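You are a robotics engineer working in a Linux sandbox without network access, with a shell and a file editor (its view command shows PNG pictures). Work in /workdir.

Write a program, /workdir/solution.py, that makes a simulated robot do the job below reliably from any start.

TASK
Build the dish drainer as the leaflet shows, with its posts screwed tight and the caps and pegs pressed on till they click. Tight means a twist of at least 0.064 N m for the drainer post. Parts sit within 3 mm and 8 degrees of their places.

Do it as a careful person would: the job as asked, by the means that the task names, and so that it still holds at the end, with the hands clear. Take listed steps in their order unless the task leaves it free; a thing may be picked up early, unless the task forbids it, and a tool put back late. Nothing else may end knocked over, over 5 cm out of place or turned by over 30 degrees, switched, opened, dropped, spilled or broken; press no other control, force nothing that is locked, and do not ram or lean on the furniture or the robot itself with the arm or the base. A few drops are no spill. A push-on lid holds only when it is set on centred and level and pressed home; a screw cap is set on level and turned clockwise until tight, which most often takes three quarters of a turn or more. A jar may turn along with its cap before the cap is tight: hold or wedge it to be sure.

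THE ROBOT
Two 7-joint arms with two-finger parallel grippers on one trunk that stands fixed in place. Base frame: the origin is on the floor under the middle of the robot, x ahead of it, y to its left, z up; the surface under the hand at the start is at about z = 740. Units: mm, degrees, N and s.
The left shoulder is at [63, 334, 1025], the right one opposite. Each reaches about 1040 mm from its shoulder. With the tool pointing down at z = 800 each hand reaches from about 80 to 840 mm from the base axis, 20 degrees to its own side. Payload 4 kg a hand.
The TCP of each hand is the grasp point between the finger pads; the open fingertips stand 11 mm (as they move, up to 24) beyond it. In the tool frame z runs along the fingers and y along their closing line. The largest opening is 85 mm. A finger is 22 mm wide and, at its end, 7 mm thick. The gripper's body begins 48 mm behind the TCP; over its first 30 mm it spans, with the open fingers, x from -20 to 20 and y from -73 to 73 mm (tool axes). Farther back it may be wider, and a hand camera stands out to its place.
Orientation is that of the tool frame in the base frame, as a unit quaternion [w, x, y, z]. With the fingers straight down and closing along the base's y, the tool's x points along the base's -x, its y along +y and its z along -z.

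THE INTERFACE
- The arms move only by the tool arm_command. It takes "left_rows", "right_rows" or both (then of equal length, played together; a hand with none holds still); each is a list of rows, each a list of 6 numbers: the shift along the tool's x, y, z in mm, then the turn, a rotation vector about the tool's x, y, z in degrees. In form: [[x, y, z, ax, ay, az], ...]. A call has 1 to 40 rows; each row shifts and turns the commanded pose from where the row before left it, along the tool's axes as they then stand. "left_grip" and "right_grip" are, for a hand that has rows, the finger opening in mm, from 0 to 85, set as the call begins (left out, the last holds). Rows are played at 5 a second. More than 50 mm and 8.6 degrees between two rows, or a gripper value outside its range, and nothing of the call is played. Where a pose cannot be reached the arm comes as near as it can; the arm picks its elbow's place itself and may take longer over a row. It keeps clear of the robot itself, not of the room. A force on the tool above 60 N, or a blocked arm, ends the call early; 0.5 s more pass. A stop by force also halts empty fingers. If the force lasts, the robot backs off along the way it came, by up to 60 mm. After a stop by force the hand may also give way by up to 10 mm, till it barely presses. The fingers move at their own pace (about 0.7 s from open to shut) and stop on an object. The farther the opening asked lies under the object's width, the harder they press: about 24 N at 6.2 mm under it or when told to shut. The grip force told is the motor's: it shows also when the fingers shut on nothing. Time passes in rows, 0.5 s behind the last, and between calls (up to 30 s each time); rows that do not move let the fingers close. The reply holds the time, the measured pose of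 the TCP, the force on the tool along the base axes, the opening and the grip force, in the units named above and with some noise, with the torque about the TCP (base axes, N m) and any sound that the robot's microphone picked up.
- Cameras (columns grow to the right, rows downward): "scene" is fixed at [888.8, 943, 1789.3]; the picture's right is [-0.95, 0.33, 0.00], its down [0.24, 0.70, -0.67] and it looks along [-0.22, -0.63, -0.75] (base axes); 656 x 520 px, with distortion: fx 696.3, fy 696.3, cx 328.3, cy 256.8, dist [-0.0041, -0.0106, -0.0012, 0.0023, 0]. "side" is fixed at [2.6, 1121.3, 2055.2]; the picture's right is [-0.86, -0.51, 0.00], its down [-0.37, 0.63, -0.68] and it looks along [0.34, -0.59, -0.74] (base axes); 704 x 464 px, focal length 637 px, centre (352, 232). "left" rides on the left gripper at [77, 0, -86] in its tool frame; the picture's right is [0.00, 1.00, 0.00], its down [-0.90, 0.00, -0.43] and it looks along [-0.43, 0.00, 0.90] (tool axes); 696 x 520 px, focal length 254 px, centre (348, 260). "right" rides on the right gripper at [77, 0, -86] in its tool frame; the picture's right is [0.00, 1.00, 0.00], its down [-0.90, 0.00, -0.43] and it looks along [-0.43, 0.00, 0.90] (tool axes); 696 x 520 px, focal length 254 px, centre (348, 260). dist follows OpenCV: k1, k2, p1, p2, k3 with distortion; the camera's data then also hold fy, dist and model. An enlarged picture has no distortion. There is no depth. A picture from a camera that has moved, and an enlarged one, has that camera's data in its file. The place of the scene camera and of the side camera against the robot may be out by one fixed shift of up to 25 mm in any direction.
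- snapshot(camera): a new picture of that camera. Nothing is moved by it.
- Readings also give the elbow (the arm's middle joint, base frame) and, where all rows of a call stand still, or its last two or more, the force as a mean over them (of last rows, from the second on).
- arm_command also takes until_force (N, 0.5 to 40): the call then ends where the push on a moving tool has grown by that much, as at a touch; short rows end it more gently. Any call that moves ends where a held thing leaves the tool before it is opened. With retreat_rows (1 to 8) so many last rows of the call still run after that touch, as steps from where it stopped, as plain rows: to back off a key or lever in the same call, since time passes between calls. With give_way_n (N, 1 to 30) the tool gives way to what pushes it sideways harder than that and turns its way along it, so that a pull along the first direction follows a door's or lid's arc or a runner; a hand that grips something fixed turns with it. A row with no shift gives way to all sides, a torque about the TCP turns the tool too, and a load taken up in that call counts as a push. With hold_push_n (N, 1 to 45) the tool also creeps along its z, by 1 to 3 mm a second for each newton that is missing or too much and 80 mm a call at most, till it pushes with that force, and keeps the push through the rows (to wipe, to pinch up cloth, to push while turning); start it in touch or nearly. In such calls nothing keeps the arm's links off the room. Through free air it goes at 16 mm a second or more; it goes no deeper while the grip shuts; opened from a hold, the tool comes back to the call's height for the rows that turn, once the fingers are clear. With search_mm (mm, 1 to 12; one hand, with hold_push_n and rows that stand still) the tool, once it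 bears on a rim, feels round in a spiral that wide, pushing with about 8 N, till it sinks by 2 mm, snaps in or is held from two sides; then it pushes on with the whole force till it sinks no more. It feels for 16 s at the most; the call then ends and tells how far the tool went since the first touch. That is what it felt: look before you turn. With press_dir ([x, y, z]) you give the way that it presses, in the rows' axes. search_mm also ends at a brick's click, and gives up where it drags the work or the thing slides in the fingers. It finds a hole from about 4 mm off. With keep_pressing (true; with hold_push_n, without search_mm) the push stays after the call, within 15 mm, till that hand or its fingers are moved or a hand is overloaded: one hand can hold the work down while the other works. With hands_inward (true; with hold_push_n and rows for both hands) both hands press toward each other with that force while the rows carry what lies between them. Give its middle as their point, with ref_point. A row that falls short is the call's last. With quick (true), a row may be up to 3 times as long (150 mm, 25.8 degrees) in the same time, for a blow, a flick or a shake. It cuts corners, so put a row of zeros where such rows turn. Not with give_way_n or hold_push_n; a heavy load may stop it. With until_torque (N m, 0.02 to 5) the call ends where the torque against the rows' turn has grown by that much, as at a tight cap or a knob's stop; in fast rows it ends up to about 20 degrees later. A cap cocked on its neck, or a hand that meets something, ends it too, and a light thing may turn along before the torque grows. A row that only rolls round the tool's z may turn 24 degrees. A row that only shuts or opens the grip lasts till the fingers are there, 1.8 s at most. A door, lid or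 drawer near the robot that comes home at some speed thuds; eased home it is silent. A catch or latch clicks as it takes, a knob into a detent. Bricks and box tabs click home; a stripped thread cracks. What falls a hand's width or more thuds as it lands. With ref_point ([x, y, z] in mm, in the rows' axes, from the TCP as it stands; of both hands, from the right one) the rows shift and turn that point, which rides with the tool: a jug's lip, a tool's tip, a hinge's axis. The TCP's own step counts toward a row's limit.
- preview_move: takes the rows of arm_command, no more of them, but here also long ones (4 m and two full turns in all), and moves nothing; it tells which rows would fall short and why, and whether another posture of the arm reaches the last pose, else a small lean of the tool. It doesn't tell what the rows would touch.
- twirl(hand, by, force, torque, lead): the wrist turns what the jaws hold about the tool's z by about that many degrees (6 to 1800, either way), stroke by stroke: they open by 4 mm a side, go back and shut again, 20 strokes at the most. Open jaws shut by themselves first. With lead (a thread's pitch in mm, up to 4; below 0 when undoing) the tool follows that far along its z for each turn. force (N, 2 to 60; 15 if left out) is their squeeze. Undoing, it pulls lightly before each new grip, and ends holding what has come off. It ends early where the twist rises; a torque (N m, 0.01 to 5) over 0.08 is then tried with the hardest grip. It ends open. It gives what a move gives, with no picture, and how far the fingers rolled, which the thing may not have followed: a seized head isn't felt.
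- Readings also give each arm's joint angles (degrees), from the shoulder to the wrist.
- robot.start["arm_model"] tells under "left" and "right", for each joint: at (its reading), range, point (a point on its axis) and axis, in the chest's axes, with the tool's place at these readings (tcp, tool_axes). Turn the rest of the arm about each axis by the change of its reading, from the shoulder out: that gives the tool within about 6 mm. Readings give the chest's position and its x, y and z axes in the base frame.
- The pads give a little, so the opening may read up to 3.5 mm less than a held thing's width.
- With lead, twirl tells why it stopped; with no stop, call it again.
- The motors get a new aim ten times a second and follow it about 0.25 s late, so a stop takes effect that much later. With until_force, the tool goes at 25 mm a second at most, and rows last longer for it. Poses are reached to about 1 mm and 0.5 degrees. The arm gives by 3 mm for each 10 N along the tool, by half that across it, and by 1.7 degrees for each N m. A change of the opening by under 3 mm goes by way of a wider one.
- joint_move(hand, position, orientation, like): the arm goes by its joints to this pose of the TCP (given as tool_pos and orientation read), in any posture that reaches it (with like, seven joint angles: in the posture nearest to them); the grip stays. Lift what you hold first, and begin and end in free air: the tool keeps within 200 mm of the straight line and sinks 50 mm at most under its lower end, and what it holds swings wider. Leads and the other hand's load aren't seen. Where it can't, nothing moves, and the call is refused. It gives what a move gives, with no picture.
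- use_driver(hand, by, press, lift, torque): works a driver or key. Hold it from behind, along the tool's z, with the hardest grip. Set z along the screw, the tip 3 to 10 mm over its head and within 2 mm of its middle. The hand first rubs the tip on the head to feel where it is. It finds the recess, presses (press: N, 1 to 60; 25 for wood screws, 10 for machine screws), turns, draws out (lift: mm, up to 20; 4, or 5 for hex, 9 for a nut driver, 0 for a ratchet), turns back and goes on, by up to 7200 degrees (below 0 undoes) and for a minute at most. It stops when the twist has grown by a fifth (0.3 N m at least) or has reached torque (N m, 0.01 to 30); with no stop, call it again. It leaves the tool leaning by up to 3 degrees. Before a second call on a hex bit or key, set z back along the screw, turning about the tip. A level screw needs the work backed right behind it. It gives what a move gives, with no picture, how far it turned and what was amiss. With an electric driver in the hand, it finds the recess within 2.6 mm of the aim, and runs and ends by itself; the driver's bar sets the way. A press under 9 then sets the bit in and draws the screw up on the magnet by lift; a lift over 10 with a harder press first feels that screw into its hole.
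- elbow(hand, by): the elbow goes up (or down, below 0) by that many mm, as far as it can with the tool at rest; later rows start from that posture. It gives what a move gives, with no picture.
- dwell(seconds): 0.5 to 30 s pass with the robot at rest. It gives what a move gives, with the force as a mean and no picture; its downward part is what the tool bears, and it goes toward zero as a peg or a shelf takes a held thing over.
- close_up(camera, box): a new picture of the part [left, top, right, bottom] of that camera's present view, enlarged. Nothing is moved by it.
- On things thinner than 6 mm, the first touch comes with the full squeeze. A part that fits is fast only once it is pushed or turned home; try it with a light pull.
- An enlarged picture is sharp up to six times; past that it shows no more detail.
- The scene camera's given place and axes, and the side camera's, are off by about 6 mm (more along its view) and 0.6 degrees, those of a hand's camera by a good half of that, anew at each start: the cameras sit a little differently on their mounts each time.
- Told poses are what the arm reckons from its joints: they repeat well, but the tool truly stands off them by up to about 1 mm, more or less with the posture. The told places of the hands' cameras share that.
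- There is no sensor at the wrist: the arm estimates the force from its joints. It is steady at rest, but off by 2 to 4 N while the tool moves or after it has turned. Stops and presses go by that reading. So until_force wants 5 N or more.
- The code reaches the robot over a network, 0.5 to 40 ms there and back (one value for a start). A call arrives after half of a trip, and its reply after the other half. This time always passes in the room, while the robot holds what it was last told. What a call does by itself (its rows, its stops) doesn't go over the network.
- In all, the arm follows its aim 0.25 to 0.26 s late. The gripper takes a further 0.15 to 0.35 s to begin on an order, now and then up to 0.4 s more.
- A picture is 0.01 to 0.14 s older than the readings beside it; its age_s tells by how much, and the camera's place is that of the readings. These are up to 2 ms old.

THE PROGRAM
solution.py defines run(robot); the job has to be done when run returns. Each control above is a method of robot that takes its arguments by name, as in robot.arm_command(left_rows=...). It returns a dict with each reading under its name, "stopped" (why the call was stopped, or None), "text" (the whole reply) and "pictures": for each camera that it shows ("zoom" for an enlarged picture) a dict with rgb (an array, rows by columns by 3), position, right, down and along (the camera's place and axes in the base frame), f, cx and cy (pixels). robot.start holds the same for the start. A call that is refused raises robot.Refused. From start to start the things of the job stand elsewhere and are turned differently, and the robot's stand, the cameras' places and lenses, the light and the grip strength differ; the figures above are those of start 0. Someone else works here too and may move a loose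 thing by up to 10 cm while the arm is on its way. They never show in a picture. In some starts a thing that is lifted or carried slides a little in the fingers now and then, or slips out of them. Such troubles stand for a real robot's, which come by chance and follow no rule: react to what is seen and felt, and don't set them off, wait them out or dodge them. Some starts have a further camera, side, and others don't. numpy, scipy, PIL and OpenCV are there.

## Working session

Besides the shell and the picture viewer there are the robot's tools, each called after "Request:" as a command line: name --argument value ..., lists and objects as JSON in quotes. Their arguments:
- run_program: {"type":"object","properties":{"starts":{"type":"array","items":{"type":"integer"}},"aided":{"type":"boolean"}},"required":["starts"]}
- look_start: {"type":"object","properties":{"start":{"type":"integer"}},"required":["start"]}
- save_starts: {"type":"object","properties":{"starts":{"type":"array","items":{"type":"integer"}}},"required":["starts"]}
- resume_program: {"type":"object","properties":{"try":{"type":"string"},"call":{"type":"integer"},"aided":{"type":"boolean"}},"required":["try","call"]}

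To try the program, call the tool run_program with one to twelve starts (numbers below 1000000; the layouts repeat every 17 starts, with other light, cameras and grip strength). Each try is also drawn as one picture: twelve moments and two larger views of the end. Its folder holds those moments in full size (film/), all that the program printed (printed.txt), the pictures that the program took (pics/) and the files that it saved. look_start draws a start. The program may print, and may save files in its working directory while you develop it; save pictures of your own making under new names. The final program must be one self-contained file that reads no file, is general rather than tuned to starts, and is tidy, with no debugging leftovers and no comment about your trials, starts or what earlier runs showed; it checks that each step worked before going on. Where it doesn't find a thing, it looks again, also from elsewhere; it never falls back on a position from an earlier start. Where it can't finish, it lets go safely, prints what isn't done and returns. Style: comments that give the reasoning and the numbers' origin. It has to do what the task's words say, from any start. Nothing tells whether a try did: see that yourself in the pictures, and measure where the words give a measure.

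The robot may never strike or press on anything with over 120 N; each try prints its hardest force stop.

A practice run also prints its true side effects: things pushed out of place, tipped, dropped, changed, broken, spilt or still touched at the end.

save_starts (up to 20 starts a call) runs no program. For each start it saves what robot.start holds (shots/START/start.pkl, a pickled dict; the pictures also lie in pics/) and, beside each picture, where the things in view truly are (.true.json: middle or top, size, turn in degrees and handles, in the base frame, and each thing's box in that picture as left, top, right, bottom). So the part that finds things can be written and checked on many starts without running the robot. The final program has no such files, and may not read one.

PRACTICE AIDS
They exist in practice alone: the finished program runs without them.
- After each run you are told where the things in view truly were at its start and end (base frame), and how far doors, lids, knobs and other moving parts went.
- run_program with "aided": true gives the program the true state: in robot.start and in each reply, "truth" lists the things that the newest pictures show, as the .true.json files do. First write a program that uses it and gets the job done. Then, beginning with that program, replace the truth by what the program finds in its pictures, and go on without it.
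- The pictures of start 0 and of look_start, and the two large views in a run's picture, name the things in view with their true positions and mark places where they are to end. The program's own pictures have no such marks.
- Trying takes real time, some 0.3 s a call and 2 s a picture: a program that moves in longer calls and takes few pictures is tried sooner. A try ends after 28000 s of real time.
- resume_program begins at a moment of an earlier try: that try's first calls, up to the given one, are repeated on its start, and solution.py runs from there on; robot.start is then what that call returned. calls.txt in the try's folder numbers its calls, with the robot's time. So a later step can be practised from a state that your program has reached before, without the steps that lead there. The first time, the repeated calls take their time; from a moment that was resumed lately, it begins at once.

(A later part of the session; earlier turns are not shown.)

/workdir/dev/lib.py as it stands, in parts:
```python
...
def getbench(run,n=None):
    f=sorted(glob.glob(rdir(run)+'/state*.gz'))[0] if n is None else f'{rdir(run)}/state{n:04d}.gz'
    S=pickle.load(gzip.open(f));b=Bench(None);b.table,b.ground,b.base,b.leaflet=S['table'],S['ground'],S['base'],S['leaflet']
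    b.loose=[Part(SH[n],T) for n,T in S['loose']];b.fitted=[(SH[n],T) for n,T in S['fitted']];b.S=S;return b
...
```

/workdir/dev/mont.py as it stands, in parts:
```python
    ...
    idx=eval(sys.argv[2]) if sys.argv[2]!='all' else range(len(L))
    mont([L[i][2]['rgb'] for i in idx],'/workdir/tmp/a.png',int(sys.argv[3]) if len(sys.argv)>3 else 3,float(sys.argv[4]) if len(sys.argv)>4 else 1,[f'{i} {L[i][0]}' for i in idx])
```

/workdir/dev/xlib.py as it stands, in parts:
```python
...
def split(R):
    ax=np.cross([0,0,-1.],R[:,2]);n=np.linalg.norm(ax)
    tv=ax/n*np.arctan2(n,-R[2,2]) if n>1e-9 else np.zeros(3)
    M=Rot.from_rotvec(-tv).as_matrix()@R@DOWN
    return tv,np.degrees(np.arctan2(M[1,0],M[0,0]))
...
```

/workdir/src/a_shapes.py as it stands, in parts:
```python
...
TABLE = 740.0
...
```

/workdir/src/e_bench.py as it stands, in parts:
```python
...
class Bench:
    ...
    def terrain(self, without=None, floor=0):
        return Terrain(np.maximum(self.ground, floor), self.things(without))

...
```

```bash
cd /workdir; grep -n "joint 1\|joint 2\|joint 3\|joint 4\|joint 5\|joint 6\|joint 7" runs/01[456]_*/log.txt | cut -c1-330 | head -60
```

```text
runs/016_start18/log.txt:1032: 735 1074.3 l travel/move 3 {'left_grip': 85.0} [ 522.7   64.7 1038. ] y-108 t[-0. -0.] F [-0.7, -0.1, -2.3] w 85.2 0.1 j7 -138 ey 346 !! left hand out of reach, approached as far as the arm can: row 2 (row 2: joint 1 at its end (1 is at the shoulder); short by 12.0 mm and 2.0 degrees)
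runs/016_start18/log.txt:1034: 737 1075.9 l travel/move 1 {'left_grip': 85.0} [ 524.6   64.6 1038.4] y-108 t[-0. -0.] F [0.5, 0.8, -1.4] w 85.2 0.1 j7 -136 ey 344 !! left hand out of reach, approached as far as the arm can: row 1 (row 1: joint 1 at its end (1 is at the shoulder); short by 70.0 mm and 12.0 degrees)
runs/016_start18/log.txt:1036: 739 1077.5 l travel/move 1 {'left_grip': 85.0} [ 526.6   64.  1038.8] y-108 t[-1.  0.] F [-0.4, 0.0, -0.8] w 85.2 0.0 j7 -135 ey 344 !! left hand out of reach, approached as far as the arm can: row 1 (row 1: joint 1 at its end (1 is at the shoulder); short by 69.0 mm and 12.0 degrees)
runs/016_start18/log.txt:1075: 775 1135.4 l travel/move 4 {'left_grip': 85.0} [ 510.6  128.  1038.9] y-153 t[13.  0.] F [0.2, -0.5, -0.8] w 85.2 0.1 j7 -92 ey 345 !! left hand out of reach, approached as far as the arm can: row 2 (row 2: joint 1 at its end (1 is at the shoulder); short by 3.0 mm and 3.0 degrees)
runs/016_start18/log.txt:1077: 777 1136.9 l travel/move 2 {'left_grip': 85.0} [ 511.7  128.4 1040. ] y-154 t[13. -0.] F [-0.5, -0.5, -1.5] w 85.2 0.0 j7 -91 ey 345 !! left hand out of reach, approached as far as the arm can: row 1 (row 1: joint 1 at its end (1 is at the shoulder); short by 15.0 mm and 13.0 degrees)
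runs/016_start18/log.txt:1079: 779 1138.5 l travel/move 2 {'left_grip': 85.0} [ 513.9  129.5 1039.9] y-154 t[13. -0.] F [-0.6, 1.0, -2.2] w 85.2 0.0 j7 -90 ey 345 !! left hand out of reach, approached as far as the arm can: row 1 (row 1: joint 1 at its end (1 is at the shoulder); short by 15.0 mm and 13.0 degrees)
runs/016_start18/log.txt:1341:1008 1502.9 l travel/move 16  [449.9 -51.4 883. ] y-93 t[-16.   2.] F [-0.1, 0.6, -1.5] w 19.2 25.1 j7 -172 ey 349 !! left hand out of reach, approached as far as the arm can: row 11 (row 11: joint 1 at its end (1 is at the shoulder); short by 40.0 mm and 5.0 degrees)
runs/016_start18/log.txt:1343:1010 1504.5 l travel/move 6  [449.9 -52.3 883.1] y-93 t[-16.   2.] F [-0.8, 0.5, -0.8] w 19.2 24.4 j7 -174 ey 350 !! left hand out of reach, approached as far as the arm can: row 1 (row 1: joint 1, 7 at its end (1 is at the shoulder); short by 38.0 mm and 5.0 degrees)
runs/016_start18/log.txt:1345:1012 1506.1 l travel/move 6  [450.2 -51.9 883.6] y-93 t[-16.   2.] F [-0.5, -0.2, -0.6] w 19.2 24.6 j7 -172 ey 349 !! left hand out of reach, approached as far as the arm can: row 1 (row 1: joint 1 at its end (1 is at the shoulder); short by 39.0 mm and 5.0 degrees)
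runs/016_start18/log.txt:1349:1014 1507.8 l travel/move 4  [447.  -52.8 883.1] y-94 t[-17.   2.] F [-1.3, -0.9, -1.1] w 19.2 25.1 j7 -175 ey 350 !! left hand out of reach, approached as far as the arm can: row 1 (row 1: joint 1, 7 at its end (1 is at the shoulder); short by 27.0 mm and 3.0 degrees)
runs/016_start18/log.txt:1351:1016 1509.6 l travel/move 4  [445.  -54.  883.3] y-94 t[-17.   2.] F [0.1, 0.1, -0.5] w 19.2 24.8 j7 -174 ey 349 !! left hand out of reach, approached as far as the arm can: row 1 (row 1: joint 1, 7 at its end (1 is at the shoulder); short by 28.0 mm and 3.0 degrees)
runs/016_start18/log.txt:1353:1018 1511.2 l travel/move 3  [444.3 -54.7 883.6] y-94 t[-17.   2.] F [-0.2, 0.5, -1.6] w 19.2 24.8 j7 -174 ey 348 !! left hand out of reach, approached as far as the arm can: row 1 (row 1: joint 1, 7 at its end (1 is at the shoulder); short by 38.0 mm and 4.0 degrees)
runs/016_start18/log.txt:1355:1020 1512.9 l travel/move 3  [443.7 -55.5 883.7] y-94 t[-17.   2.] F [-0.3, 1.1, -0.4] w 19.2 24.9 j7 -173 ey 347 !! left hand out of reach, approached as far as the arm can: row 1 (row 1: joint 1 at its end (1 is at the shoulder); short by 39.0 mm and 5.0 degrees)
runs/016_start18/log.txt:1357:1022 1514.5 l travel/move 3  [443.1 -55.7 883.8] y-94 t[-17.   2.] F [0.0, 1.3, -1.9] w 19.2 24.8 j7 -174 ey 349 !! left hand out of reach, approached as far as the arm can: row 1 (row 1: joint 1, 7 at its end (1 is at the shoulder); short by 38.0 mm and 5.0 degrees)
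runs/016_start18/log.txt:1359:1024 1516.1 l travel/move 3  [443.1 -55.6 883.9] y-94 t[-17.   2.] F [-0.1, 0.0, -0.6] w 19.2 24.6 j7 -173 ey 349 !! left hand out of reach, approached as far as the arm can: row 1 (row 1: joint 1 at its end (1 is at the shoulder); short by 38.0 mm and 5.0 degrees)
runs/016_start18/log.txt:1361:1026 1520.5 l lower/set_aside 29  [442.4 -53.3 815.6] y-94 t[-18.   2.] F [-0.4, -0.1, -0.3] w 19.2 24.2 j7 -176 ey 350 !! left hand out of reach, approached as far as the arm can: row 15 (row 15: joint 1, 7 at its end (1 is at the shoulder); short by 6.0 mm and 0.0 degrees)
runs/016_start18/log.txt:1365:1030 1525.3 l travel/move 4 {'left_grip': 85.0} [440.  -54.7 877.8] y-96 t[-17.   2.] F [-0.7, -0.7, -1.2] w 84.8 0.1 j7 -172 ey 349 !! left hand out of reach, approached as far as the arm can: row 1 (row 1: joint 1 at its end (1 is at the shoulder); short by 17.0 mm and 12.0 degrees)
runs/016_start18/log.txt:1367:1032 1526.8 l travel/move 4 {'left_grip': 85.0} [441.6 -54.4 878.1] y-96 t[-17.   2.] F [-1.1, -0.2, -0.1] w 84.8 0.0 j7 -171 ey 349 !! left hand out of reach, approached as far as the arm can: row 1 (row 1: joint 1 at its end (1 is at the shoulder); short by 20.0 mm and 14.0 degrees)
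runs/016_start18/log.txt:1369:1034 1528.4 l travel/move 4 {'left_grip': 85.0} [441.9 -54.2 878.5] y-97 t[-17.   1.] F [-1.6, -0.9, -1.3] w 84.8 0.0 j7 -171 ey 349 !! left hand out of reach, approached as far as the arm can: row 1 (row 1: joint 1 at its end (1 is at the shoulder); short by 20.0 mm and 14.0 degrees)
runs/016_start18/log.txt:1549:1176 1708.3 l travel/move 9  [594.3 -86.9 900.4] y123 t[-25. -16.] F [1.6, -0.5, 0.8] w 19.2 24.4 j7 -26 ey 349 !! left hand out of reach, approached as far as the arm can: row 5 (row 5: joint 1 at its end (1 is at the shoulder); short by 32.0 mm and 1.0 degrees) | stops so far: 2, the hardest at 71
runs/016_start18/log.txt:1551:1178 1709.9 l travel/move 5  [592.9 -88.3 899.7] y123 t[-25. -16.] F [1.3, -0.1, 0.5] w 19.2 25.2 j7 -26 ey 349 !! left hand out of reach, approached as far as the arm can: row 1 (row 1: joint 1 at its end (1 is at the shoulder); short by 36.0 mm and 1.0 degrees) | stops so far: 2, the hardest at 71
runs/016_start18/log.txt:1553:1180 1711.5 l travel/move 5  [592.6 -88.3 899.9] y123 t[-25. -16.] F [0.4, 1.3, -0.2] w 19.2 25.1 j7 -26 ey 349 !! left hand out of reach, approached as far as the arm can: row 1 (row 1: joint 1 at its end (1 is at the shoulder); short by 36.0 mm and 1.0 degrees) | stops so far: 2, the hardest at 71
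runs/016_start18/log.txt:1557:1182 1713.2 l travel/move 3  [593.2 -88.  899.4] y124 t[-25. -17.] F [1.3, 1.3, 1.6] w 19.2 24.4 j7 -27 ey 351 !! left hand out of reach, approached as far as the arm can: row 1 (row 1: joint 1 at its end (1 is at the shoulder); short by 25.0 mm and 3.0 degrees) | stops so far: 2, the hardest at 71 
runs/016_start18/log.txt:1559:1184 1714.8 l travel/move 3  [594.3 -87.5 899.3] y124 t[-25. -17.] F [1.4, 0.5, 0.3] w 19.2 24.6 j7 -27 ey 351 !! left hand out of reach, approached as far as the arm can: row 1 (row 1: joint 1 at its end (1 is at the shoulder); short by 25.0 mm and 3.0 degrees) | stops so far: 2, the hardest at 71 
runs/016_start18/log.txt:1561:1186 1716.4 l travel/move 3  [595.1 -87.9 898. ] y124 t[-25. -17.] F [1.9, 0.3, 1.5] w 19.2 24.8 j7 -27 ey 350 !! left hand out of reach, approached as far as the arm can: row 1 (row 1: joint 1 at its end (1 is at the shoulder); short by 24.0 mm and 3.0 degrees) | stops so far: 2, the hardest at 71 
runs/016_start18/log.txt:1563:1188 1718.0 l travel/move 3  [597.3 -88.  896.8] y124 t[-25. -16.] F [1.7, 1.7, 1.3] w 19.2 25.3 j7 -26 ey 350 !! left hand out of reach, approached as far as the arm can: row 1 (row 1: joint 1 at its end (1 is at the shoulder); short by 24.0 mm and 4.0 degrees) | stops so far: 2, the hardest at 71 
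runs/016_start18/log.txt:1565:1190 1719.6 l travel/move 3  [598.3 -88.5 896.1] y124 t[-25. -16.] F [1.4, 0.2, 1.1] w 19.2 24.7 j7 -26 ey 350 !! left hand out of reach, approached as far as the arm can: row 1 (row 1: joint 1 at its end (1 is at the shoulder); short by 23.0 mm and 4.0 degrees) | stops so far: 2, the hardest at 71 
runs/016_start18/log.txt:1567:1192 1721.2 l travel/move 3  [599.5 -89.  895.1] y123 t[-25. -16.] F [-0.3, -0.1, 1.0] w 19.2 24.3 j7 -25 ey 350 !! left hand out of reach, approached as far as the arm can: row 1 (row 1: joint 1 at its end (1 is at the shoulder); short by 23.0 mm and 4.0 degrees) | stops so far: 2, the hardest at 7
runs/016_start18/log.txt:1573:1198 1733.5 l travel/move 3 {'left_grip': 85.0} [600.4 -89.6 879. ] y123 t[-25. -16.] F [1.1, -0.1, -1.3] w 85.2 0.0 j7 -26 ey 351 !! left hand out of reach, approached as far as the arm can: row 1 (row 1: joint 1 at its end (1 is at the shoulder); short by 20.0 mm and 15.0 degrees) | stops so far: 
runs/016_start18/log.txt:1575:1200 1735.1 l travel/move 3 {'left_grip': 85.0} [600.8 -88.2 879.1] y123 t[-25. -16.] F [1.0, 0.1, -0.9] w 85.2 0.0 j7 -26 ey 352 !! left hand out of reach, approached as far as the arm can: row 1 (row 1: joint 1 at its end (1 is at the shoulder); short by 19.0 mm and 15.0 degrees) | stops so far: 2
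runs/016_start18/log.txt:1577:1202 1736.7 l travel/move 3 {'left_grip': 85.0} [601.2 -86.6 878.9] y123 t[-25. -16.] F [-0.4, 1.2, -1.2] w 85.2 0.1 j7 -25 ey 351 !! left hand out of reach, approached as far as the arm can: row 1 (row 1: joint 1 at its end (1 is at the shoulder); short by 19.0 mm and 15.0 degrees) | stops so far: 
runs/016_start18/log.txt:1581:1204 1738.3 l travel/move 3 {'left_grip': 85.0} [601.1 -86.6 878.8] y123 t[-25. -16.] F [-0.5, 1.2, -0.1] w 85.2 0.0 j7 -25 ey 351 !! left hand out of reach, approached as far as the arm can: row 1 (row 1: joint 1 at its end (1 is at the shoulder); short by 24.0 mm and 13.0 degrees) | stops so far: 
runs/016_start18/log.txt:1583:1206 1739.9 l travel/move 3 {'left_grip': 85.0} [599.8 -85.8 878.8] y123 t[-25. -16.] F [1.3, 0.9, 0.1] w 85.2 0.2 j7 -26 ey 352 !! left hand out of reach, approached as far as the arm can: row 1 (row 1: joint 1 at its end (1 is at the shoulder); short by 24.0 mm and 13.0 degrees) | stops so far: 2,
runs/016_start18/log.txt:1585:1208 1741.5 l travel/move 3 {'left_grip': 85.0} [599.6 -86.  878.8] y124 t[-25. -15.] F [0.2, -0.1, -0.6] w 85.2 0.2 j7 -25 ey 350 !! left hand out of reach, approached as far as the arm can: row 1 (row 1: joint 1 at its end (1 is at the shoulder); short by 24.0 mm and 13.0 degrees) | stops so far: 
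runs/016_start18/log.txt:1653:1255 1805.4 l travel/move 9  [490.1  98.5 887.2] y65 t[12. -3.] F [0.4, 0.7, -0.5] w 18.5 24.9 j7 31 ey 349 !! left hand out of reach, approached as far as the arm can: row 8 (row 8: joint 1 at its end (1 is at the shoulder); short by 22.0 mm and 5.0 degrees) | stops so far: 2, the hardest at 71 N
runs/016_start18/log.txt:1654:1256 1806.1 l travel/move 11  [491.  98. 888.] y65 t[12. -3.] F [0.0, 0.3, -1.3] w 18.5 24.3 j7 31 ey 349 !! left hand out of reach, approached as far as the arm can: row 1 (row 1: joint 1 at its end (1 is at the shoulder); short by 34.0 mm and 7.0 degrees) | stops so far: 2, the hardest at 71 N
runs/016_start18/log.txt:1656:1258 1807.8 l travel/move 11  [491.7  97.6 887.7] y65 t[11. -3.] F [0.1, 0.9, -0.9] w 18.5 24.6 j7 32 ey 349 !! left hand out of reach, approached as far as the arm can: row 1 (row 1: joint 1 at its end (1 is at the shoulder); short by 34.0 mm and 7.0 degrees) | stops so far: 2, the hardest at 71 N
runs/016_start18/log.txt:1658:1260 1809.3 l travel/move 11  [492.3  97.  887.8] y65 t[11. -3.] F [0.0, -0.2, -0.4] w 18.5 24.7 j7 33 ey 348 !! left hand out of reach, approached as far as the arm can: row 1 (row 1: joint 1 at its end (1 is at the shoulder); short by 34.0 mm and 7.0 degrees) | stops so far: 2, the hardest at 71 N
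runs/016_start18/log.txt:1663:1262 1811.0 l travel/move 5  [491.7  96.2 887.7] y65 t[11. -3.] F [-0.1, 0.0, -2.4] w 18.5 24.6 j7 32 ey 348 !! left hand out of reach, approached as far as the arm can: row 1 (row 1: joint 1 at its end (1 is at the shoulder); short by 35.0 mm and 8.0 degrees) | stops so far: 2, the hardest at 71 N
runs/016_start18/log.txt:1665:1264 1812.5 l travel/move 5  [490.9  96.2 888.8] y64 t[11. -4.] F [0.0, -0.3, -1.4] w 18.5 25.4 j7 32 ey 349 !! left hand out of reach, approached as far as the arm can: row 1 (row 1: joint 1 at its end (1 is at the shoulder); short by 35.0 mm and 8.0 degrees) | stops so far: 2, the hardest at 71 N
runs/016_start18/log.txt:1667:1266 1814.1 l travel/move 5  [489.4  95.7 888.1] y64 t[11. -4.] F [0.8, 0.7, -0.4] w 18.5 24.9 j7 32 ey 349 !! left hand out of reach, approached as far as the arm can: row 1 (row 1: joint 1 at its end (1 is at the shoulder); short by 34.0 mm and 7.0 degrees) | stops so far: 2, the hardest at 71 N
runs/016_start18/log.txt:1670:1269 1817.7 l travel/move 10  [332.4 126.1 873.9] y18 t[ 10. -10.] F [-0.5, 0.5, -1.6] w 18.5 25.3 j7 47 ey 346 !! left hand out of reach, approached as far as the arm can: row 2 (row 2: joint 1 at its end (1 is at the shoulder); short by 9.0 mm and 0.0 degrees) | stops so far: 2, the hardest at 71 
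runs/016_start18/log.txt:1671:1270 1820.0 l lower/put_down 9  [335.  127.6 857.5] y19 t[ 9. -9.] F [1.6, -0.8, 0.2] w 18.5 25.1 j7 48 ey 347 !! left hand out of reach, approached as far as the arm can: row 9 (row 9: joint 1 at its end (1 is at the shoulder); short by 3.0 mm and 0.0 degrees) | stops so far: 2, the hardest at 71 N
runs/016_start18/log.txt:1687:1283 1836.8 l travel/move 4 {'left_grip': 85.0} [280.   66.8 940.2] y14 t[  0. -14.] F [0.1, 0.0, -0.5] w 84.8 0.0 j7 57 ey 334 !! left hand out of reach, approached as far as the arm can: row 4 (row 4: joint 1 at its end (1 is at the shoulder); short by 51.0 mm and 14.0 degrees) | stops so far: 2, 
runs/016_start18/log.txt:1689:1285 1838.4 l travel/move 1 {'left_grip': 85.0} [280.   66.9 940.3] y14 t[  0. -14.] F [0.0, 0.4, -1.3] w 84.8 0.1 j7 59 ey 333 !! left hand out of reach, approached as far as the arm can: row 1 (row 1: joint 1 at its end (1 is at the shoulder); short by 51.0 mm and 15.0 degrees) | stops so far: 2, 
runs/016_start18/log.txt:1691:1287 1839.9 l travel/move 1 {'left_grip': 85.0} [278.4  66.5 940.5] y13 t[ -0. -14.] F [0.8, -0.7, -0.6] w 84.8 0.1 j7 60 ey 333 !! left hand out of reach, approached as far as the arm can: row 1 (row 1: joint 1 at its end (1 is at the shoulder); short by 49.0 mm and 14.0 degrees) | stops so far: 2,
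runs/016_start18/log.txt:2235:1681 2325.3 l travel/move 7 {'left_grip': 32.0} [361.5 123.9 905.3] y148 t[16.  2.] F [2.0, -1.5, 1.6] w 32.0 0.1 j7 -64 ey 347 !! left hand out of reach, approached as far as the arm can: row 5 (row 5: joint 1 at its end (1 is at the shoulder); short by 17.0 mm and 2.0 degrees) | stops so far: 4, t
runs/016_start18/log.txt:2237:1683 2327.2 l travel/move 3 {'left_grip': 32.0} [361.4 122.  904.6] y148 t[16.  2.] F [0.9, 0.6, 2.9] w 32.0 0.0 j7 -66 ey 346 !! left hand out of reach, approached as far as the arm can: row 1 (row 1: joint 1 at its end (1 is at the shoulder); short by 53.0 mm and 6.0 degrees) | stops so far: 4, th
runs/016_start18/log.txt:2239:1685 2328.8 l travel/move 3 {'left_grip': 32.0} [362.8 121.9 905.4] y148 t[16.  2.] F [0.4, -1.5, 0.0] w 32.0 0.1 j7 -64 ey 346 !! left hand out of reach, approached as far as the arm can: row 1 (row 1: joint 1 at its end (1 is at the shoulder); short by 53.0 mm and 6.0 degrees) | stops so far: 4, t
runs/016_start18/log.txt:2243:1687 2331.0 l travel/move 3 {'left_grip': 85.0} [364.  120.1 905.6] y148 t[15.  1.] F [0.5, -0.8, 2.9] w 85.2 0.1 j7 -64 ey 347 !! left hand out of reach, approached as far as the arm can: row 1 (row 1: joint 1 at its end (1 is at the shoulder); short by 23.0 mm and 10.0 degrees) | stops so far: 4, 
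runs/016_start18/log.txt:2245:1689 2332.6 l travel/move 2 {'left_grip': 85.0} [364.7 118.3 906.9] y147 t[15.  1.] F [0.8, -0.3, 1.3] w 85.2 0.0 j7 -64 ey 346 !! left hand out of reach, approached as far as the arm can: row 1 (row 1: joint 1 at its end (1 is at the shoulder); short by 36.0 mm and 15.0 degrees) | stops so far: 4, 
runs/016_start18/log.txt:2247:1691 2334.1 l travel/move 2 {'left_grip': 85.0} [365.3 115.9 908.3] y146 t[15. -0.] F [1.2, -1.2, 0.6] w 85.2 0.1 j7 -63 ey 345 !! left hand out of reach, approached as far as the arm can: row 1 (row 1: joint 1 at its end (1 is at the shoulder); short by 35.0 mm and 14.0 degrees) | stops so far: 4, 
runs/016_start18/log.txt:2251:1693 2336.0 l travel/move 3 {'left_grip': 85.0} [348.7  77.6 910.6] y153 t[ 7. -0.] F [1.2, 0.5, 0.9] w 85.2 0.1 j7 -70 ey 343 !! left hand out of reach, approached as far as the arm can: row 1 (row 1: joint 1 at its end (1 is at the shoulder); short by 23.0 mm and 5.0 degrees) | stops so far: 4, th
runs/016_start18/log.txt:2253:1695 2337.7 l travel/move 3 {'left_grip': 85.0} [334.9  40.4 914.7] y161 t[-0.  0.] F [0.9, -0.4, 2.3] w 85.2 0.0 j7 -77 ey 342 !! left hand out of reach, approached as far as the arm can: row 1 (row 1: joint 1 at its end (1 is at the shoulder); short by 12.0 mm and 2.0 degrees) | stops so far: 4, t
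runs/016_start18/log.txt:2255:1697 2339.6 l travel/move 2 {'left_grip': 85.0} [323.2   9.9 922.8] y167 t[-6.  1.] F [0.9, 0.0, 2.9] w 85.2 0.0 j7 -88 ey 345 !! left hand out of reach, approached as far as the arm can: row 1 (row 1: joint 1 at its end (1 is at the shoulder); short by 25.0 mm and 5.0 degrees) | stops so far: 4, th
runs/016_start18/log.txt:2352:1771 2446.0 l travel/move 6 {'left_grip': 85.0} [361.7  -7.1 891.2] y-127 t[-9. -0.] F [-0.3, 0.6, 1.4] w 85.2 0.1 j7 -152 ey 346 !! left hand out of reach, approached as far as the arm can: row 4 (row 4: joint 1 at its end (1 is at the shoulder); short by 71.0 mm and 13.0 degrees) | stops so far: 4
runs/016_start18/log.txt:2354:1773 2447.5 l travel/move 3 {'left_grip': 85.0} [361.7  -7.1 891. ] y-127 t[-9. -0.] F [0.9, 0.4, 1.7] w 85.2 0.0 j7 -151 ey 345 !! left hand out of reach, approached as far as the arm can: row 1 (row 1: joint 1 at its end (1 is at the shoulder); short by 70.0 mm and 13.0 degrees) | stops so far: 4,
runs/016_start18/log.txt:2356:1775 2449.1 l travel/move 3 {'left_grip': 85.0} [361.7  -7.1 891. ] y-127 t[-9. -0.] F [1.0, 0.2, 0.8] w 85.2 0.2 j7 -151 ey 345 !! left hand out of reach, approached as far as the arm can: row 1 (row 1: joint 1 at its end (1 is at the shoulder); short by 70.0 mm and 13.0 degrees) | stops so far: 4,
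runs/016_start23/log.txt:1588:1175 1632.2 l travel/move 3 {'left_grip': 85.0} [ 522.1   64.4 1039. ] y-108 t[-0. -0.] F [1.2, 1.1, -0.4] w 85.0 0.1 j7 -136 ey 345 !! left hand out of reach, approached as far as the arm can: row 2 (row 2: joint 1 at its end (1 is at the shoulder); short by 12.0 mm and 2.0 degrees)
runs/016_start23/log.txt:1590:1177 1633.8 l travel/move 1 {'left_grip': 85.0} [ 524.3   64.5 1038.8] y-108 t[-0. -0.] F [1.3, 1.2, -0.6] w 85.0 0.0 j7 -136 ey 345 !! left hand out of reach, approached as far as the arm can: row 1 (row 1: joint 1 at its end (1 is at the shoulder); short by 71.0 mm and 12.0 degrees)
```

```bash
cd /workdir; ls runs/016_start23 | head -30; head -20 runs/016_start23/calls.txt | cut -c1-300; sed -n 1555,1590p runs/016_start23/log.txt | cut -c1-220; grep -c "joint 1" runs/*/log.txt
```

```text
calls.txt
f
film
film.png
log.txt
pics
printed.txt
solution.py
state0109.gz
state0142.gz
state0158.gz
state0199.gz
state0232.gz
state0264.gz
state0280.gz
state0348.gz
state0421.gz
state0436.gz
state0511.gz
state0578.gz
state0594.gz
state0676.gz
state0754.gz
state0830.gz
state0908.gz
state0985.gz
state1014.gz
state1106.gz
state1126.gz
state1180.gz
1 1.6 s arm_command
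2 3.3 s arm_command
3 4.8 s arm_command
4 7.5 s elbow
5 9.0 s arm_command
6 11.3 s elbow
7 12.4 s arm_command
8 12.4 s snapshot
9 13.6 s arm_command
10 14.7 s arm_command
11 14.7 s snapshot
12 16.5 s arm_command
13 19.0 s arm_command
14 20.8 s arm_command
15 22.4 s arm_command
16 23.8 s arm_command
17 25.3 s arm_command
18 26.4 s arm_command
19 26.4 s snapshot
20 27.2 s arm_command
1144 1593.6 look left f654
1145 1595.0 l travel/move 3 {'left_grip': 85.0} [395.5 298.4 908.7] y90 t[-0. 18.] F [1.9, 0.5, -1.9] w 85.0 0.2 j7 66 ey 426 
1146 1596.1 l travel/move 3  [395.6 297.3 907.5] y90 t[ 0. 18.] F [2.8, 0.6, -0.4] w 85.0 0.0 j7 66 ey 425 
1147 1596.1 look left f551
1147 1596.1   find cap True [1141, 1144, 1147] 1s 
1148 1598.6 l travel/move 3 {'left_grip': 85.0} [ 429.4  475.5 1028.8] y90 t[-0. -0.] F [0.9, 1.7, -0.9] w 85.0 0.0 j7 100 ey 430 
1149 1600.5 l travel/move 3  [ 430.4  474.6 1031.1] y90 t[-0. -0.] F [0.8, 0.8, -1.3] w 85.0 0.1 j7 100 ey 429 
1150 1600.5 look left f254
1151 1602.5 l travel/move 3 {'left_grip': 85.0} [ 539.8  286.6 1029.6] y90 t[-0.  0.] F [1.5, 0.8, -1.1] w 85.0 0.0 j7 68 ey 407 
1152 1604.4 l travel/move 3  [ 540.3  283.1 1029.9] y90 t[-0.  0.] F [0.8, 1.9, -0.3] w 85.0 0.1 j7 68 ey 405 
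1153 1604.4 look left f254
1154 1606.0 l travel/move 4 {'left_grip': 85.0} [ 504.3  232.4 1030.1] y148 t[ 0. -0.] F [1.4, 1.3, 0.4] w 85.0 0.1 j7 10 ey 348 
1155 1607.9 l travel/move 4 {'left_grip': 85.0} [ 465.3  176.  1030. ] y-148 t[ 0. -0.] F [0.4, 1.2, -0.3] w 85.0 0.0 j7 -59 ey 321 
1156 1609.7 l travel/move 4 {'left_grip': 85.0} [ 430.   125.3 1029.7] y-90 t[-0. -0.] F [2.9, 0.5, -0.9] w 85.0 0.1 j7 -129 ey 322 
1157 1610.8 l travel/move 3  [ 430.   125.1 1030. ] y-90 t[ 0. -0.] F [1.9, 1.4, -1.1] w 85.0 0.1 j7 -131 ey 327 
1158 1610.8 look left f254
1159 1612.1 r travel/move 3 {'right_grip': 85.0} [ 387.4 -462.4 1025.2] y-138 t[-0.  0.] F [-0.9, 0.4, 0.9] w 85.0 0.1 j7 66 ey -346 
1160 1613.4 r travel/move 3 {'right_grip': 85.0} [ 429.9 -474.4 1029.4] y-90 t[-0. -0.] F [-2.6, 0.3, 1.8] w 85.0 0.0 j7 107 ey -394 
1161 1614.5 r travel/move 3  [ 430.1 -475.  1029.7] y-90 t[-0. -0.] F [-3.2, 0.0, 2.4] w 85.0 0.0 j7 107 ey -394 
1162 1614.5 look right f254
1163 1616.5 r travel/move 3 {'right_grip': 85.0} [ 541.  -287.4 1032.2] y-90 t[-0. -0.] F [-2.6, -0.8, 2.4] w 85.0 0.0 j7 77 ey -363 
1164 1618.4 r travel/move 3  [ 540.2 -284.1 1029. ] y-90 t[0. 0.] F [-3.5, -0.4, 2.4] w 85.0 0.2 j7 76 ey -363 
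1165 1618.4 look right f254
1166 1619.8 r travel/move 4 {'right_grip': 85.0} [ 503.9 -232.1 1029.6] y-148 t[ 0. -0.] F [-1.1, 1.2, -0.8] w 85.0 0.1 j7 28 ey -262 
1167 1621.3 r travel/move 4 {'right_grip': 85.0} [ 465.6 -176.1 1029.3] y148 t[-0. -0.] F [-2.1, 0.6, 0.7] w 85.0 0.1 j7 -23 ey -135 
1168 1622.8 r travel/move 4 {'right_grip': 85.0} [ 430.3 -125.  1030.3] y90 t[-0.  0.] F [-1.1, 0.1, 1.2] w 85.0 0.2 j7 -77 ey -57 
1169 1623.9 r travel/move 3  [ 430.3 -125.3 1030.5] y90 t[0. 0.] F [-1.5, 0.4, 1.1] w 85.0 0.0 j7 -77 ey -58 
1170 1623.9 look right f254
1170 1623.9   find cap True [1150, 1153, 1158, 1162] 2s 
1171 1626.5 r travel/move 2  [ 406.7 -221.4 1026.5] y117 t[0. 0.] F [-1.6, 0.9, 0.7] w 85.0 0.0 j7 -57 ey -194 
1172 1627.7 r travel/move 2  [ 377.5 -334.5 1024.2] y148 t[ 0. -0.] F [-1.3, -0.1, -0.3] w 85.0 0.1 j7 -26 ey -312 
1173 1629.1 r travel/move 2  [ 350.3 -450.6 1020.8] y-180 t[ 0. -0.] F [-0.6, 0.1, -0.1] w 85.0 0.1 j7 26 ey -329 
1174 1630.2 r travel/move 3  [ 350.7 -449.5 1019.7] y180 t[-0.  0.] F [-0.5, -0.9, -0.3] w 85.0 0.1 j7 25 ey -328 
1175 1632.2 l travel/move 3 {'left_grip': 85.0} [ 522.1   64.4 1039. ] y-108 t[-0. -0.] F [1.2, 1.1, -0.4] w 85.0 0.1 j7 -136 ey 345 !! left hand out of reach, approached as far as the arm can: row 2 (row 2: joint 1 at i
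1176 1633.0 l travel/move elbow  [ 521.9   64.5 1039.3] y-108 t[-0. -0.] F [1.4, 1.7, -0.9] w 85.0 0.0 j7 -136 ey 345 !! left hand out of reach, approached as far as the arm can: row 1
1177 1633.8 l travel/move 1 {'left_grip': 85.0} [ 524.3   64.5 1038.8] y-108 t[-0. -0.] F [1.3, 1.2, -0.6] w 85.0 0.0 j7 -136 ey 345 !! left hand out of reach, approached as far as the arm can: row 1 (row 1: joint 1 at i
runs/013_start11/log.txt:0
runs/013_start3/log.txt:0
runs/014_start17/log.txt:0
runs/014_start20/log.txt:0
runs/014_start24/log.txt:0
runs/014_start33/log.txt:0
runs/015_start21/log.txt:0
runs/015_start23/log.txt:0
runs/015_start31/log.txt:0
runs/015_start50/log.txt:0
runs/016_start18/log.txt:58
runs/016_start23/log.txt:40
runs/016_start31/log.txt:24
runs/016_start50/log.txt:30
```

```bash
cd /workdir; grep -n "leaves\|left the\|slipp\|lost\|no longer" runs/01[1-6]_*/log.txt | cut -c1-300 | head -40; cat dev/mc.py; cat dev/t31.py
```

```text
runs/014_start20/log.txt:311: 213  274.9 l travel/move 10  [406.5 318.7 941.7] y-180 t[ 0. -0.] F [0.3, -0.4, 0.3] w 0.0 28.5 j7 26 ey 202 !! stopped in row 2 (left hand): the held thing left the tool; the commanded pose is now the measured one
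runs/014_start20/log.txt:312: 213  274.9 PRINT Setback: the left hand stopped in row 2 (left hand): the held thing left the tool; the commanded pose is now the measured one.
runs/015_start23/log.txt:581: 402  564.3 l travel/move 11  [407.8 105.7 963.2] y-176 t[ 0. -0.] F [0.2, 0.0, 1.6] w 0.0 28.5 j7 -12 ey 152 !! heard: thud | stopped in row 9 (left hand): the held thing left the tool; the commanded pose is now the measured one
runs/015_start23/log.txt:582: 402  564.3 PRINT Setback: the left hand stopped in row 9 (left hand): the held thing left the tool; the commanded pose is now the measured one.
runs/015_start31/log.txt:300: 189  243.8 l travel/move 8  [500.6 -76.4 939.1] y178 t[1. 0.] F [-0.2, -2.2, -0.4] w 0.0 19.8 j7 -20 ey 42 !! stopped in row 8 (left hand): the held thing left the tool; the commanded pose is now the measured one
runs/015_start31/log.txt:301: 189  243.8 PRINT Setback: the left hand stopped in row 8 (left hand): the held thing left the tool; the commanded pose is now the measured one.
runs/016_start18/log.txt:1519:1154 1672.7 r travel/move 1  [377.9 -73.7 868.3] y-165 t[-2. -2.] F [-2.2, -0.4, 2.3] w 40.0 0.1 j7 -16 ey -175 !! stops so far: 2, the hardest at 71 N | stopped in row 1 (right hand): the held thing left the tool; the commanded pose is now the measured one
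runs/016_start18/log.txt:1520:1154 1672.7 PRINT Setback: the right hand stopped in row 1 (right hand): the held thing left the tool; the commanded pose is now the measured one.
runs/016_start18/log.txt:2381:1792 2473.7 r settle/take 2  [ 314.4 -110.7  874.4] y132 t[16.  0.] F [-0.5, -2.1, 1.6] w 33.5 4.0 j7 -40 ey -246 !! stops so far: 4, the hardest at 76 N | stopped in row 2 (right hand): the held thing left the tool; the commanded pose is now the measured one
runs/016_start18/log.txt:2382:1792 2473.7 PRINT Setback: the right hand stopped in row 2 (right hand): the held thing left the tool; the commanded pose is now the measured one.
runs/016_start18/log.txt:2384:1793 2474.8 r travel/move 1  [ 314.3 -112.   878.7] y132 t[16.  0.] F [-0.1, 0.2, 3.2] w 32.0 0.2 j7 -41 ey -249 !! stops so far: 4, the hardest at 76 N | stopped in row 1 (right hand): the held thing left the tool; the commanded pose is now the measured one
runs/016_start18/log.txt:2385:1793 2474.8 PRINT Setback: the right hand stopped in row 1 (right hand): the held thing left the tool; the commanded pose is now the measured one.
runs/016_start18/log.txt:2611:1960 2691.5 l travel/move 3  [ 569.1 -180.   895.9] y-106 t[-42.  12.] F [0.7, 0.6, 0.6] w 0.0 20.3 j7 -74 ey 120 !! stops so far: 4, the hardest at 76 N | stopped in row 3 (left hand): the held thing left the tool; the commanded pose is now the measured one
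runs/016_start18/log.txt:2612:1960 2691.5 PRINT Setback: the left hand stopped in row 3 (left hand): the held thing left the tool; the commanded pose is now the measured one.
runs/016_start18/log.txt:2692:2021 2778.4 l travel/move 3  [655.9  20.8 894.2] y-127 t[-44.  13.] F [-0.3, -0.5, 0.1] w 0.0 16.3 j7 -44 ey 235 !! stops so far: 4, the hardest at 76 N | stopped in row 3 (left hand): the held thing left the tool; the commanded pose is now the measured one
runs/016_start18/log.txt:2693:2021 2778.4 PRINT Setback: the left hand stopped in row 3 (left hand): the held thing left the tool; the commanded pose is now the measured one.
runs/016_start23/log.txt:846: 594  860.3 r travel/move 3  [599.9 311.  824. ] y-1 t[ 15. -38.] F [1.1, 0.1, -4.4] w 0.0 27.5 j7 111 ey 24 !! stopped in row 3 (right hand): the held thing left the tool; the commanded pose is now the measured one
runs/016_start23/log.txt:847: 594  860.3 PRINT Setback: the right hand stopped in row 3 (right hand): the held thing left the tool; the commanded pose is now the measured one.
runs/016_start23/log.txt:1179: 849 1172.6 l lower/set_aside 11  [588.  324.  786.7] y177 t[0. 6.] F [0.0, 0.4, 0.4] w 0.0 27.8 j7 33 ey 182 !! stopped in row 3 (left hand): the held thing left the tool; the commanded pose is now the measured one
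runs/016_start31/log.txt:152:  92  147.0 l travel/move 6  [456.9 105.5 941.1] y180 t[-0. -0.] F [-0.2, -0.7, 0.5] w 0.0 19.8 j7 -1 ey 116 !! stopped in row 1 (left hand): the held thing left the tool; the commanded pose is now the measured one
runs/016_start31/log.txt:153:  92  147.0 PRINT Setback: the left hand stopped in row 1 (left hand): the held thing left the tool; the commanded pose is now the measured one.
runs/016_start31/log.txt:939: 639  846.0 l travel/move 14  [ 579.5 -223.2  963. ] y136 t[-13. -14.] F [-3.3, -0.9, -1.2] w 0.0 18.6 j7 14 ey 11 !! heard: thud | stopped in row 14 (left hand): the held thing left the tool; the commanded pose is now the measured one
runs/016_start31/log.txt:940: 639  846.0 PRINT Setback: the left hand stopped in row 14 (left hand): the held thing left the tool; the commanded pose is now the measured one.
runs/016_start31/log.txt:1942:1404 1986.5 l travel/move 15  [488.2 -44.7 884.8] y98 t[-9. -1.] F [-3.5, -2.4, 0.3] w 0.0 19.0 j7 58 ey 140 !! heard: thud | stops so far: 1, the hardest at 76 N | stopped in row 10 (left hand): the held thing left the tool; the commanded pose is now the measured one
runs/016_start31/log.txt:1943:1404 1986.5 PRINT Setback: the left hand stopped in row 10 (left hand): the held thing left the tool; the commanded pose is now the measured one.
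runs/016_start50/log.txt:290: 186  241.1 l travel/move 7  [528.5 130.2 940.6] y180 t[0. 0.] F [-0.5, 0.4, 0.5] w 0.0 14.4 j7 15 ey 56 !! stopped in row 7 (left hand): the held thing left the tool; the commanded pose is now the measured one
runs/016_start50/log.txt:291: 186  241.1 PRINT Setback: the left hand stopped in row 7 (left hand): the held thing left the tool; the commanded pose is now the measured one.
runs/016_start50/log.txt:818: 577  784.1 l travel/move 11  [504.3  60.8 964.7] y105 t[-0.  0.] F [-1.9, -4.0, 0.5] w 0.0 16.4 j7 70 ey 96 !! heard: thud | stopped in row 9 (left hand): the held thing left the tool; the commanded pose is now the measured one
runs/016_start50/log.txt:819: 577  784.1 PRINT Setback: the left hand stopped in row 9 (left hand): the held thing left the tool; the commanded pose is now the measured one.
# planner Monte Carlo: random fallen poses near the carry path.  mc.py SEED N shape...
exec(open('/workdir/dev/t31.py').read().split("if __name__")[0])
g=np.random.default_rng(int(sys.argv[1]));N=int(sys.argv[2])
RUNS=[r.split('/')[-2] for r in sorted(glob.glob('/workdir/runs/01[45]*/')) if glob.glob(r+'state*')]
def settle(shape,terrain,xy):
    rest=shape.rests[1][0] if len(shape.rests)>1 else shape.rests[0][0]
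    T0=pose((*xy,0))@spin(g.uniform(0,360))@pose(-shape.centre(rest))@rest;pts=shape_points(shape);mid=pose(shape.centre(T0))
    t=np.zeros(2)
    for step in (6,6,6,6,3,3,3,1,1):
        c=t+step*np.array([(0,0),(1,0),(-1,0),(0,1),(0,-1),(1,1),(-1,-1),(1,-1),(-1,1)])
        Ts=mid@pose(turn=np.c_[c,np.zeros(9)])@inverse(mid)@T0
        z=-terrain.clearance(Ts,pts);k=z.argmin();t=c[k]
    return raised(Ts[k],z[k])
for i in range(N):
    run=RUNS[g.integers(len(RUNS))];b=getbench(run);j=mkjob(b)
    shape=SH[g.choice(sys.argv[3:])];stop=None
    for step in STEPS:
        stop=g.integers(len(step.seats)) if step.shape is shape else 99
        for k,seat in enumerate(step.seats):
            goal=b.base@seat;ps=b.parts(step.shape)
            if not ps: continue
            part=min(ps,key=lambda e:norm(e.centre-goal[:3,3]))
            if k==stop: break
            b.loose.remove(part);b.fitted.append((step.shape,seat))
        if step.shape is shape: break
    if part.shape is not shape: continue
    u=g.uniform(0,1);xy=part.centre[:2]*(1-u)+u*goal[:2,3]+g.normal(size=2)*30
    part.pose=settle(shape,b.terrain(part),xy);j.part=part;first=part.pose.copy();out=[];t=time.time()
    try:
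        for _ in range(4):
            m=j.plan(goal,step.entry);out.append('direct%.0f'%m.cost if m.goal is goal else 'rescue%.0f'%m.cost if m.goal is None else 'relay%.0f'%m.cost)
            if m.goal is goal: break
            held=inverse(m.pick)@part.pose;P=None
            for places in ([[m.goal]] if m.goal is not None else [j.stable_places(),j.free_places([(shape.set_down(part.pose,0),360)])]):
                P=plan_place(m.hand,m.pick,shape,held,m.grip.width,places,b.terrain(part),0)
                if P is not None: break
                out.append('asheld')
            if P is None: out.append('NOPLACE');break
            part.pose=P@held
            if 'asheld'==out[-1]: part.pose=settle(shape,b.terrain(part),part.centre[:2])
        else: out.append('LOOP')
    except Setback: out.append('FAIL')
    print(run[4:],shape.name,stop,shape.centre(first).round(),'base',moved(inverse(b.base),[shape.centre(first)])[0,:2].round(),'lean %.0f'%lean_of(first),' '.join(out),'%.0fs'%(time.time()-t),flush=True)
exec(open('/workdir/dev/lib.py').read())
class A:
    def tool(s,h): return PARKED[h]
def mkjob(b):
    j=Job.__new__(Job);j.bench=b;j.arms=A();return j
def desc(m,goal): 
    t,y=tilt_and_yaw(m.pick);return '%s cost %.1f %s pick %s yaw %.0f tilt %.0f gap %d'%(m.hand,m.cost,'direct' if m.goal is goal else 'rescue' if m.goal is None else 'relay',m.pick[:3,3],y,norm(t),m.gap)
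if __name__=='__main__':
  b=getbench('015_start31',251);j=mkjob(b)
  j.part=b.parts(HOOP)[0];goal=b.base@STEPS[0].seats[4]
  t=time.time();m=j.plan(goal,15.3);print(desc(m,goal),time.time()-t)
  for P in j.stable_places()[::5]:
    j.part.pose=P;t=time.time();m=j.plan(goal,15.3);print(P[:3,3],desc(m,goal),'%.0fs'%(time.time()-t), m.grip.tool[:3,3] if m.goal is not None else '')
```

```bash
cd /workdir; cat dev/mont.py; cat > dev/t40.py <<'E'
exec(open('/workdir/dev/lib.py').read())
RUNS=[r.split('/')[-2] for r in sorted(glob.glob('/workdir/runs/01[456]*/')) if glob.glob(r+'state*')]
ims=[]
for run in RUNS:
    b=getbench(run);h=b.terrain().heights
    im=cv2.applyColorMap(np.clip((h-TABLE)**.5*18,0,255).astype(np.uint8),cv2.COLORMAP_TURBO)[...,::-1].copy();im[b.table==0]//=3
    im=im[::-1,::-1][100:,60:-60].copy();cv2.putText(im,run,(5,20),0,.7,(255,255,255),2);ims.append(im)
ims=ims[:12]
while len(ims)%3: ims.append(ims[0]*0)
cv2.imwrite('/workdir/tmp/a.png',cv2.resize(np.vstack([np.hstack(ims[i:i+3]) for i in range(0,len(ims),3)]),None,fx=.8,fy=.8,interpolation=cv2.INTER_AREA)[...,::-1])
E
python3 dev/t40.py
```

```text
import sys,pickle,cv2,numpy as np
def mont(ims,out,cols=3,scale=1.0,labels=None):
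    ims=[cv2.resize(i,None,fx=scale,fy=scale,interpolation=cv2.INTER_AREA if scale<1 else cv2.INTER_CUBIC) for i in ims]
    H=max(i.shape[0] for i in ims);W=max(i.shape[1] for i in ims)
    rows=(len(ims)+cols-1)//cols
    M=np.zeros((rows*H,min(cols,len(ims))*W,3),np.uint8)
    for k,i in enumerate(ims):
        i=np.ascontiguousarray(i)
        if i.ndim==2: i=np.dstack([i]*3)
        if labels: cv2.putText(i,str(labels[k]),(4,16),0,.55,(255,255,0),1)
        M[k//cols*H:k//cols*H+i.shape[0],k%cols*W:k%cols*W+i.shape[1]]=i
    cv2.imwrite(out,M[...,::-1])
if __name__=='__main__':
    L=pickle.load(open(sys.argv[1],'rb'))
    idx=eval(sys.argv[2]) if sys.argv[2]!='all' else range(len(L))
    mont([L[i][2]['rgb'] for i in idx],'/workdir/tmp/a.png',int(sys.argv[3]) if len(sys.argv)>3 else 3,float(sys.argv[4]) if len(sys.argv)>4 else 1,[f'{i} {L[i][0]}' for i in idx])
```

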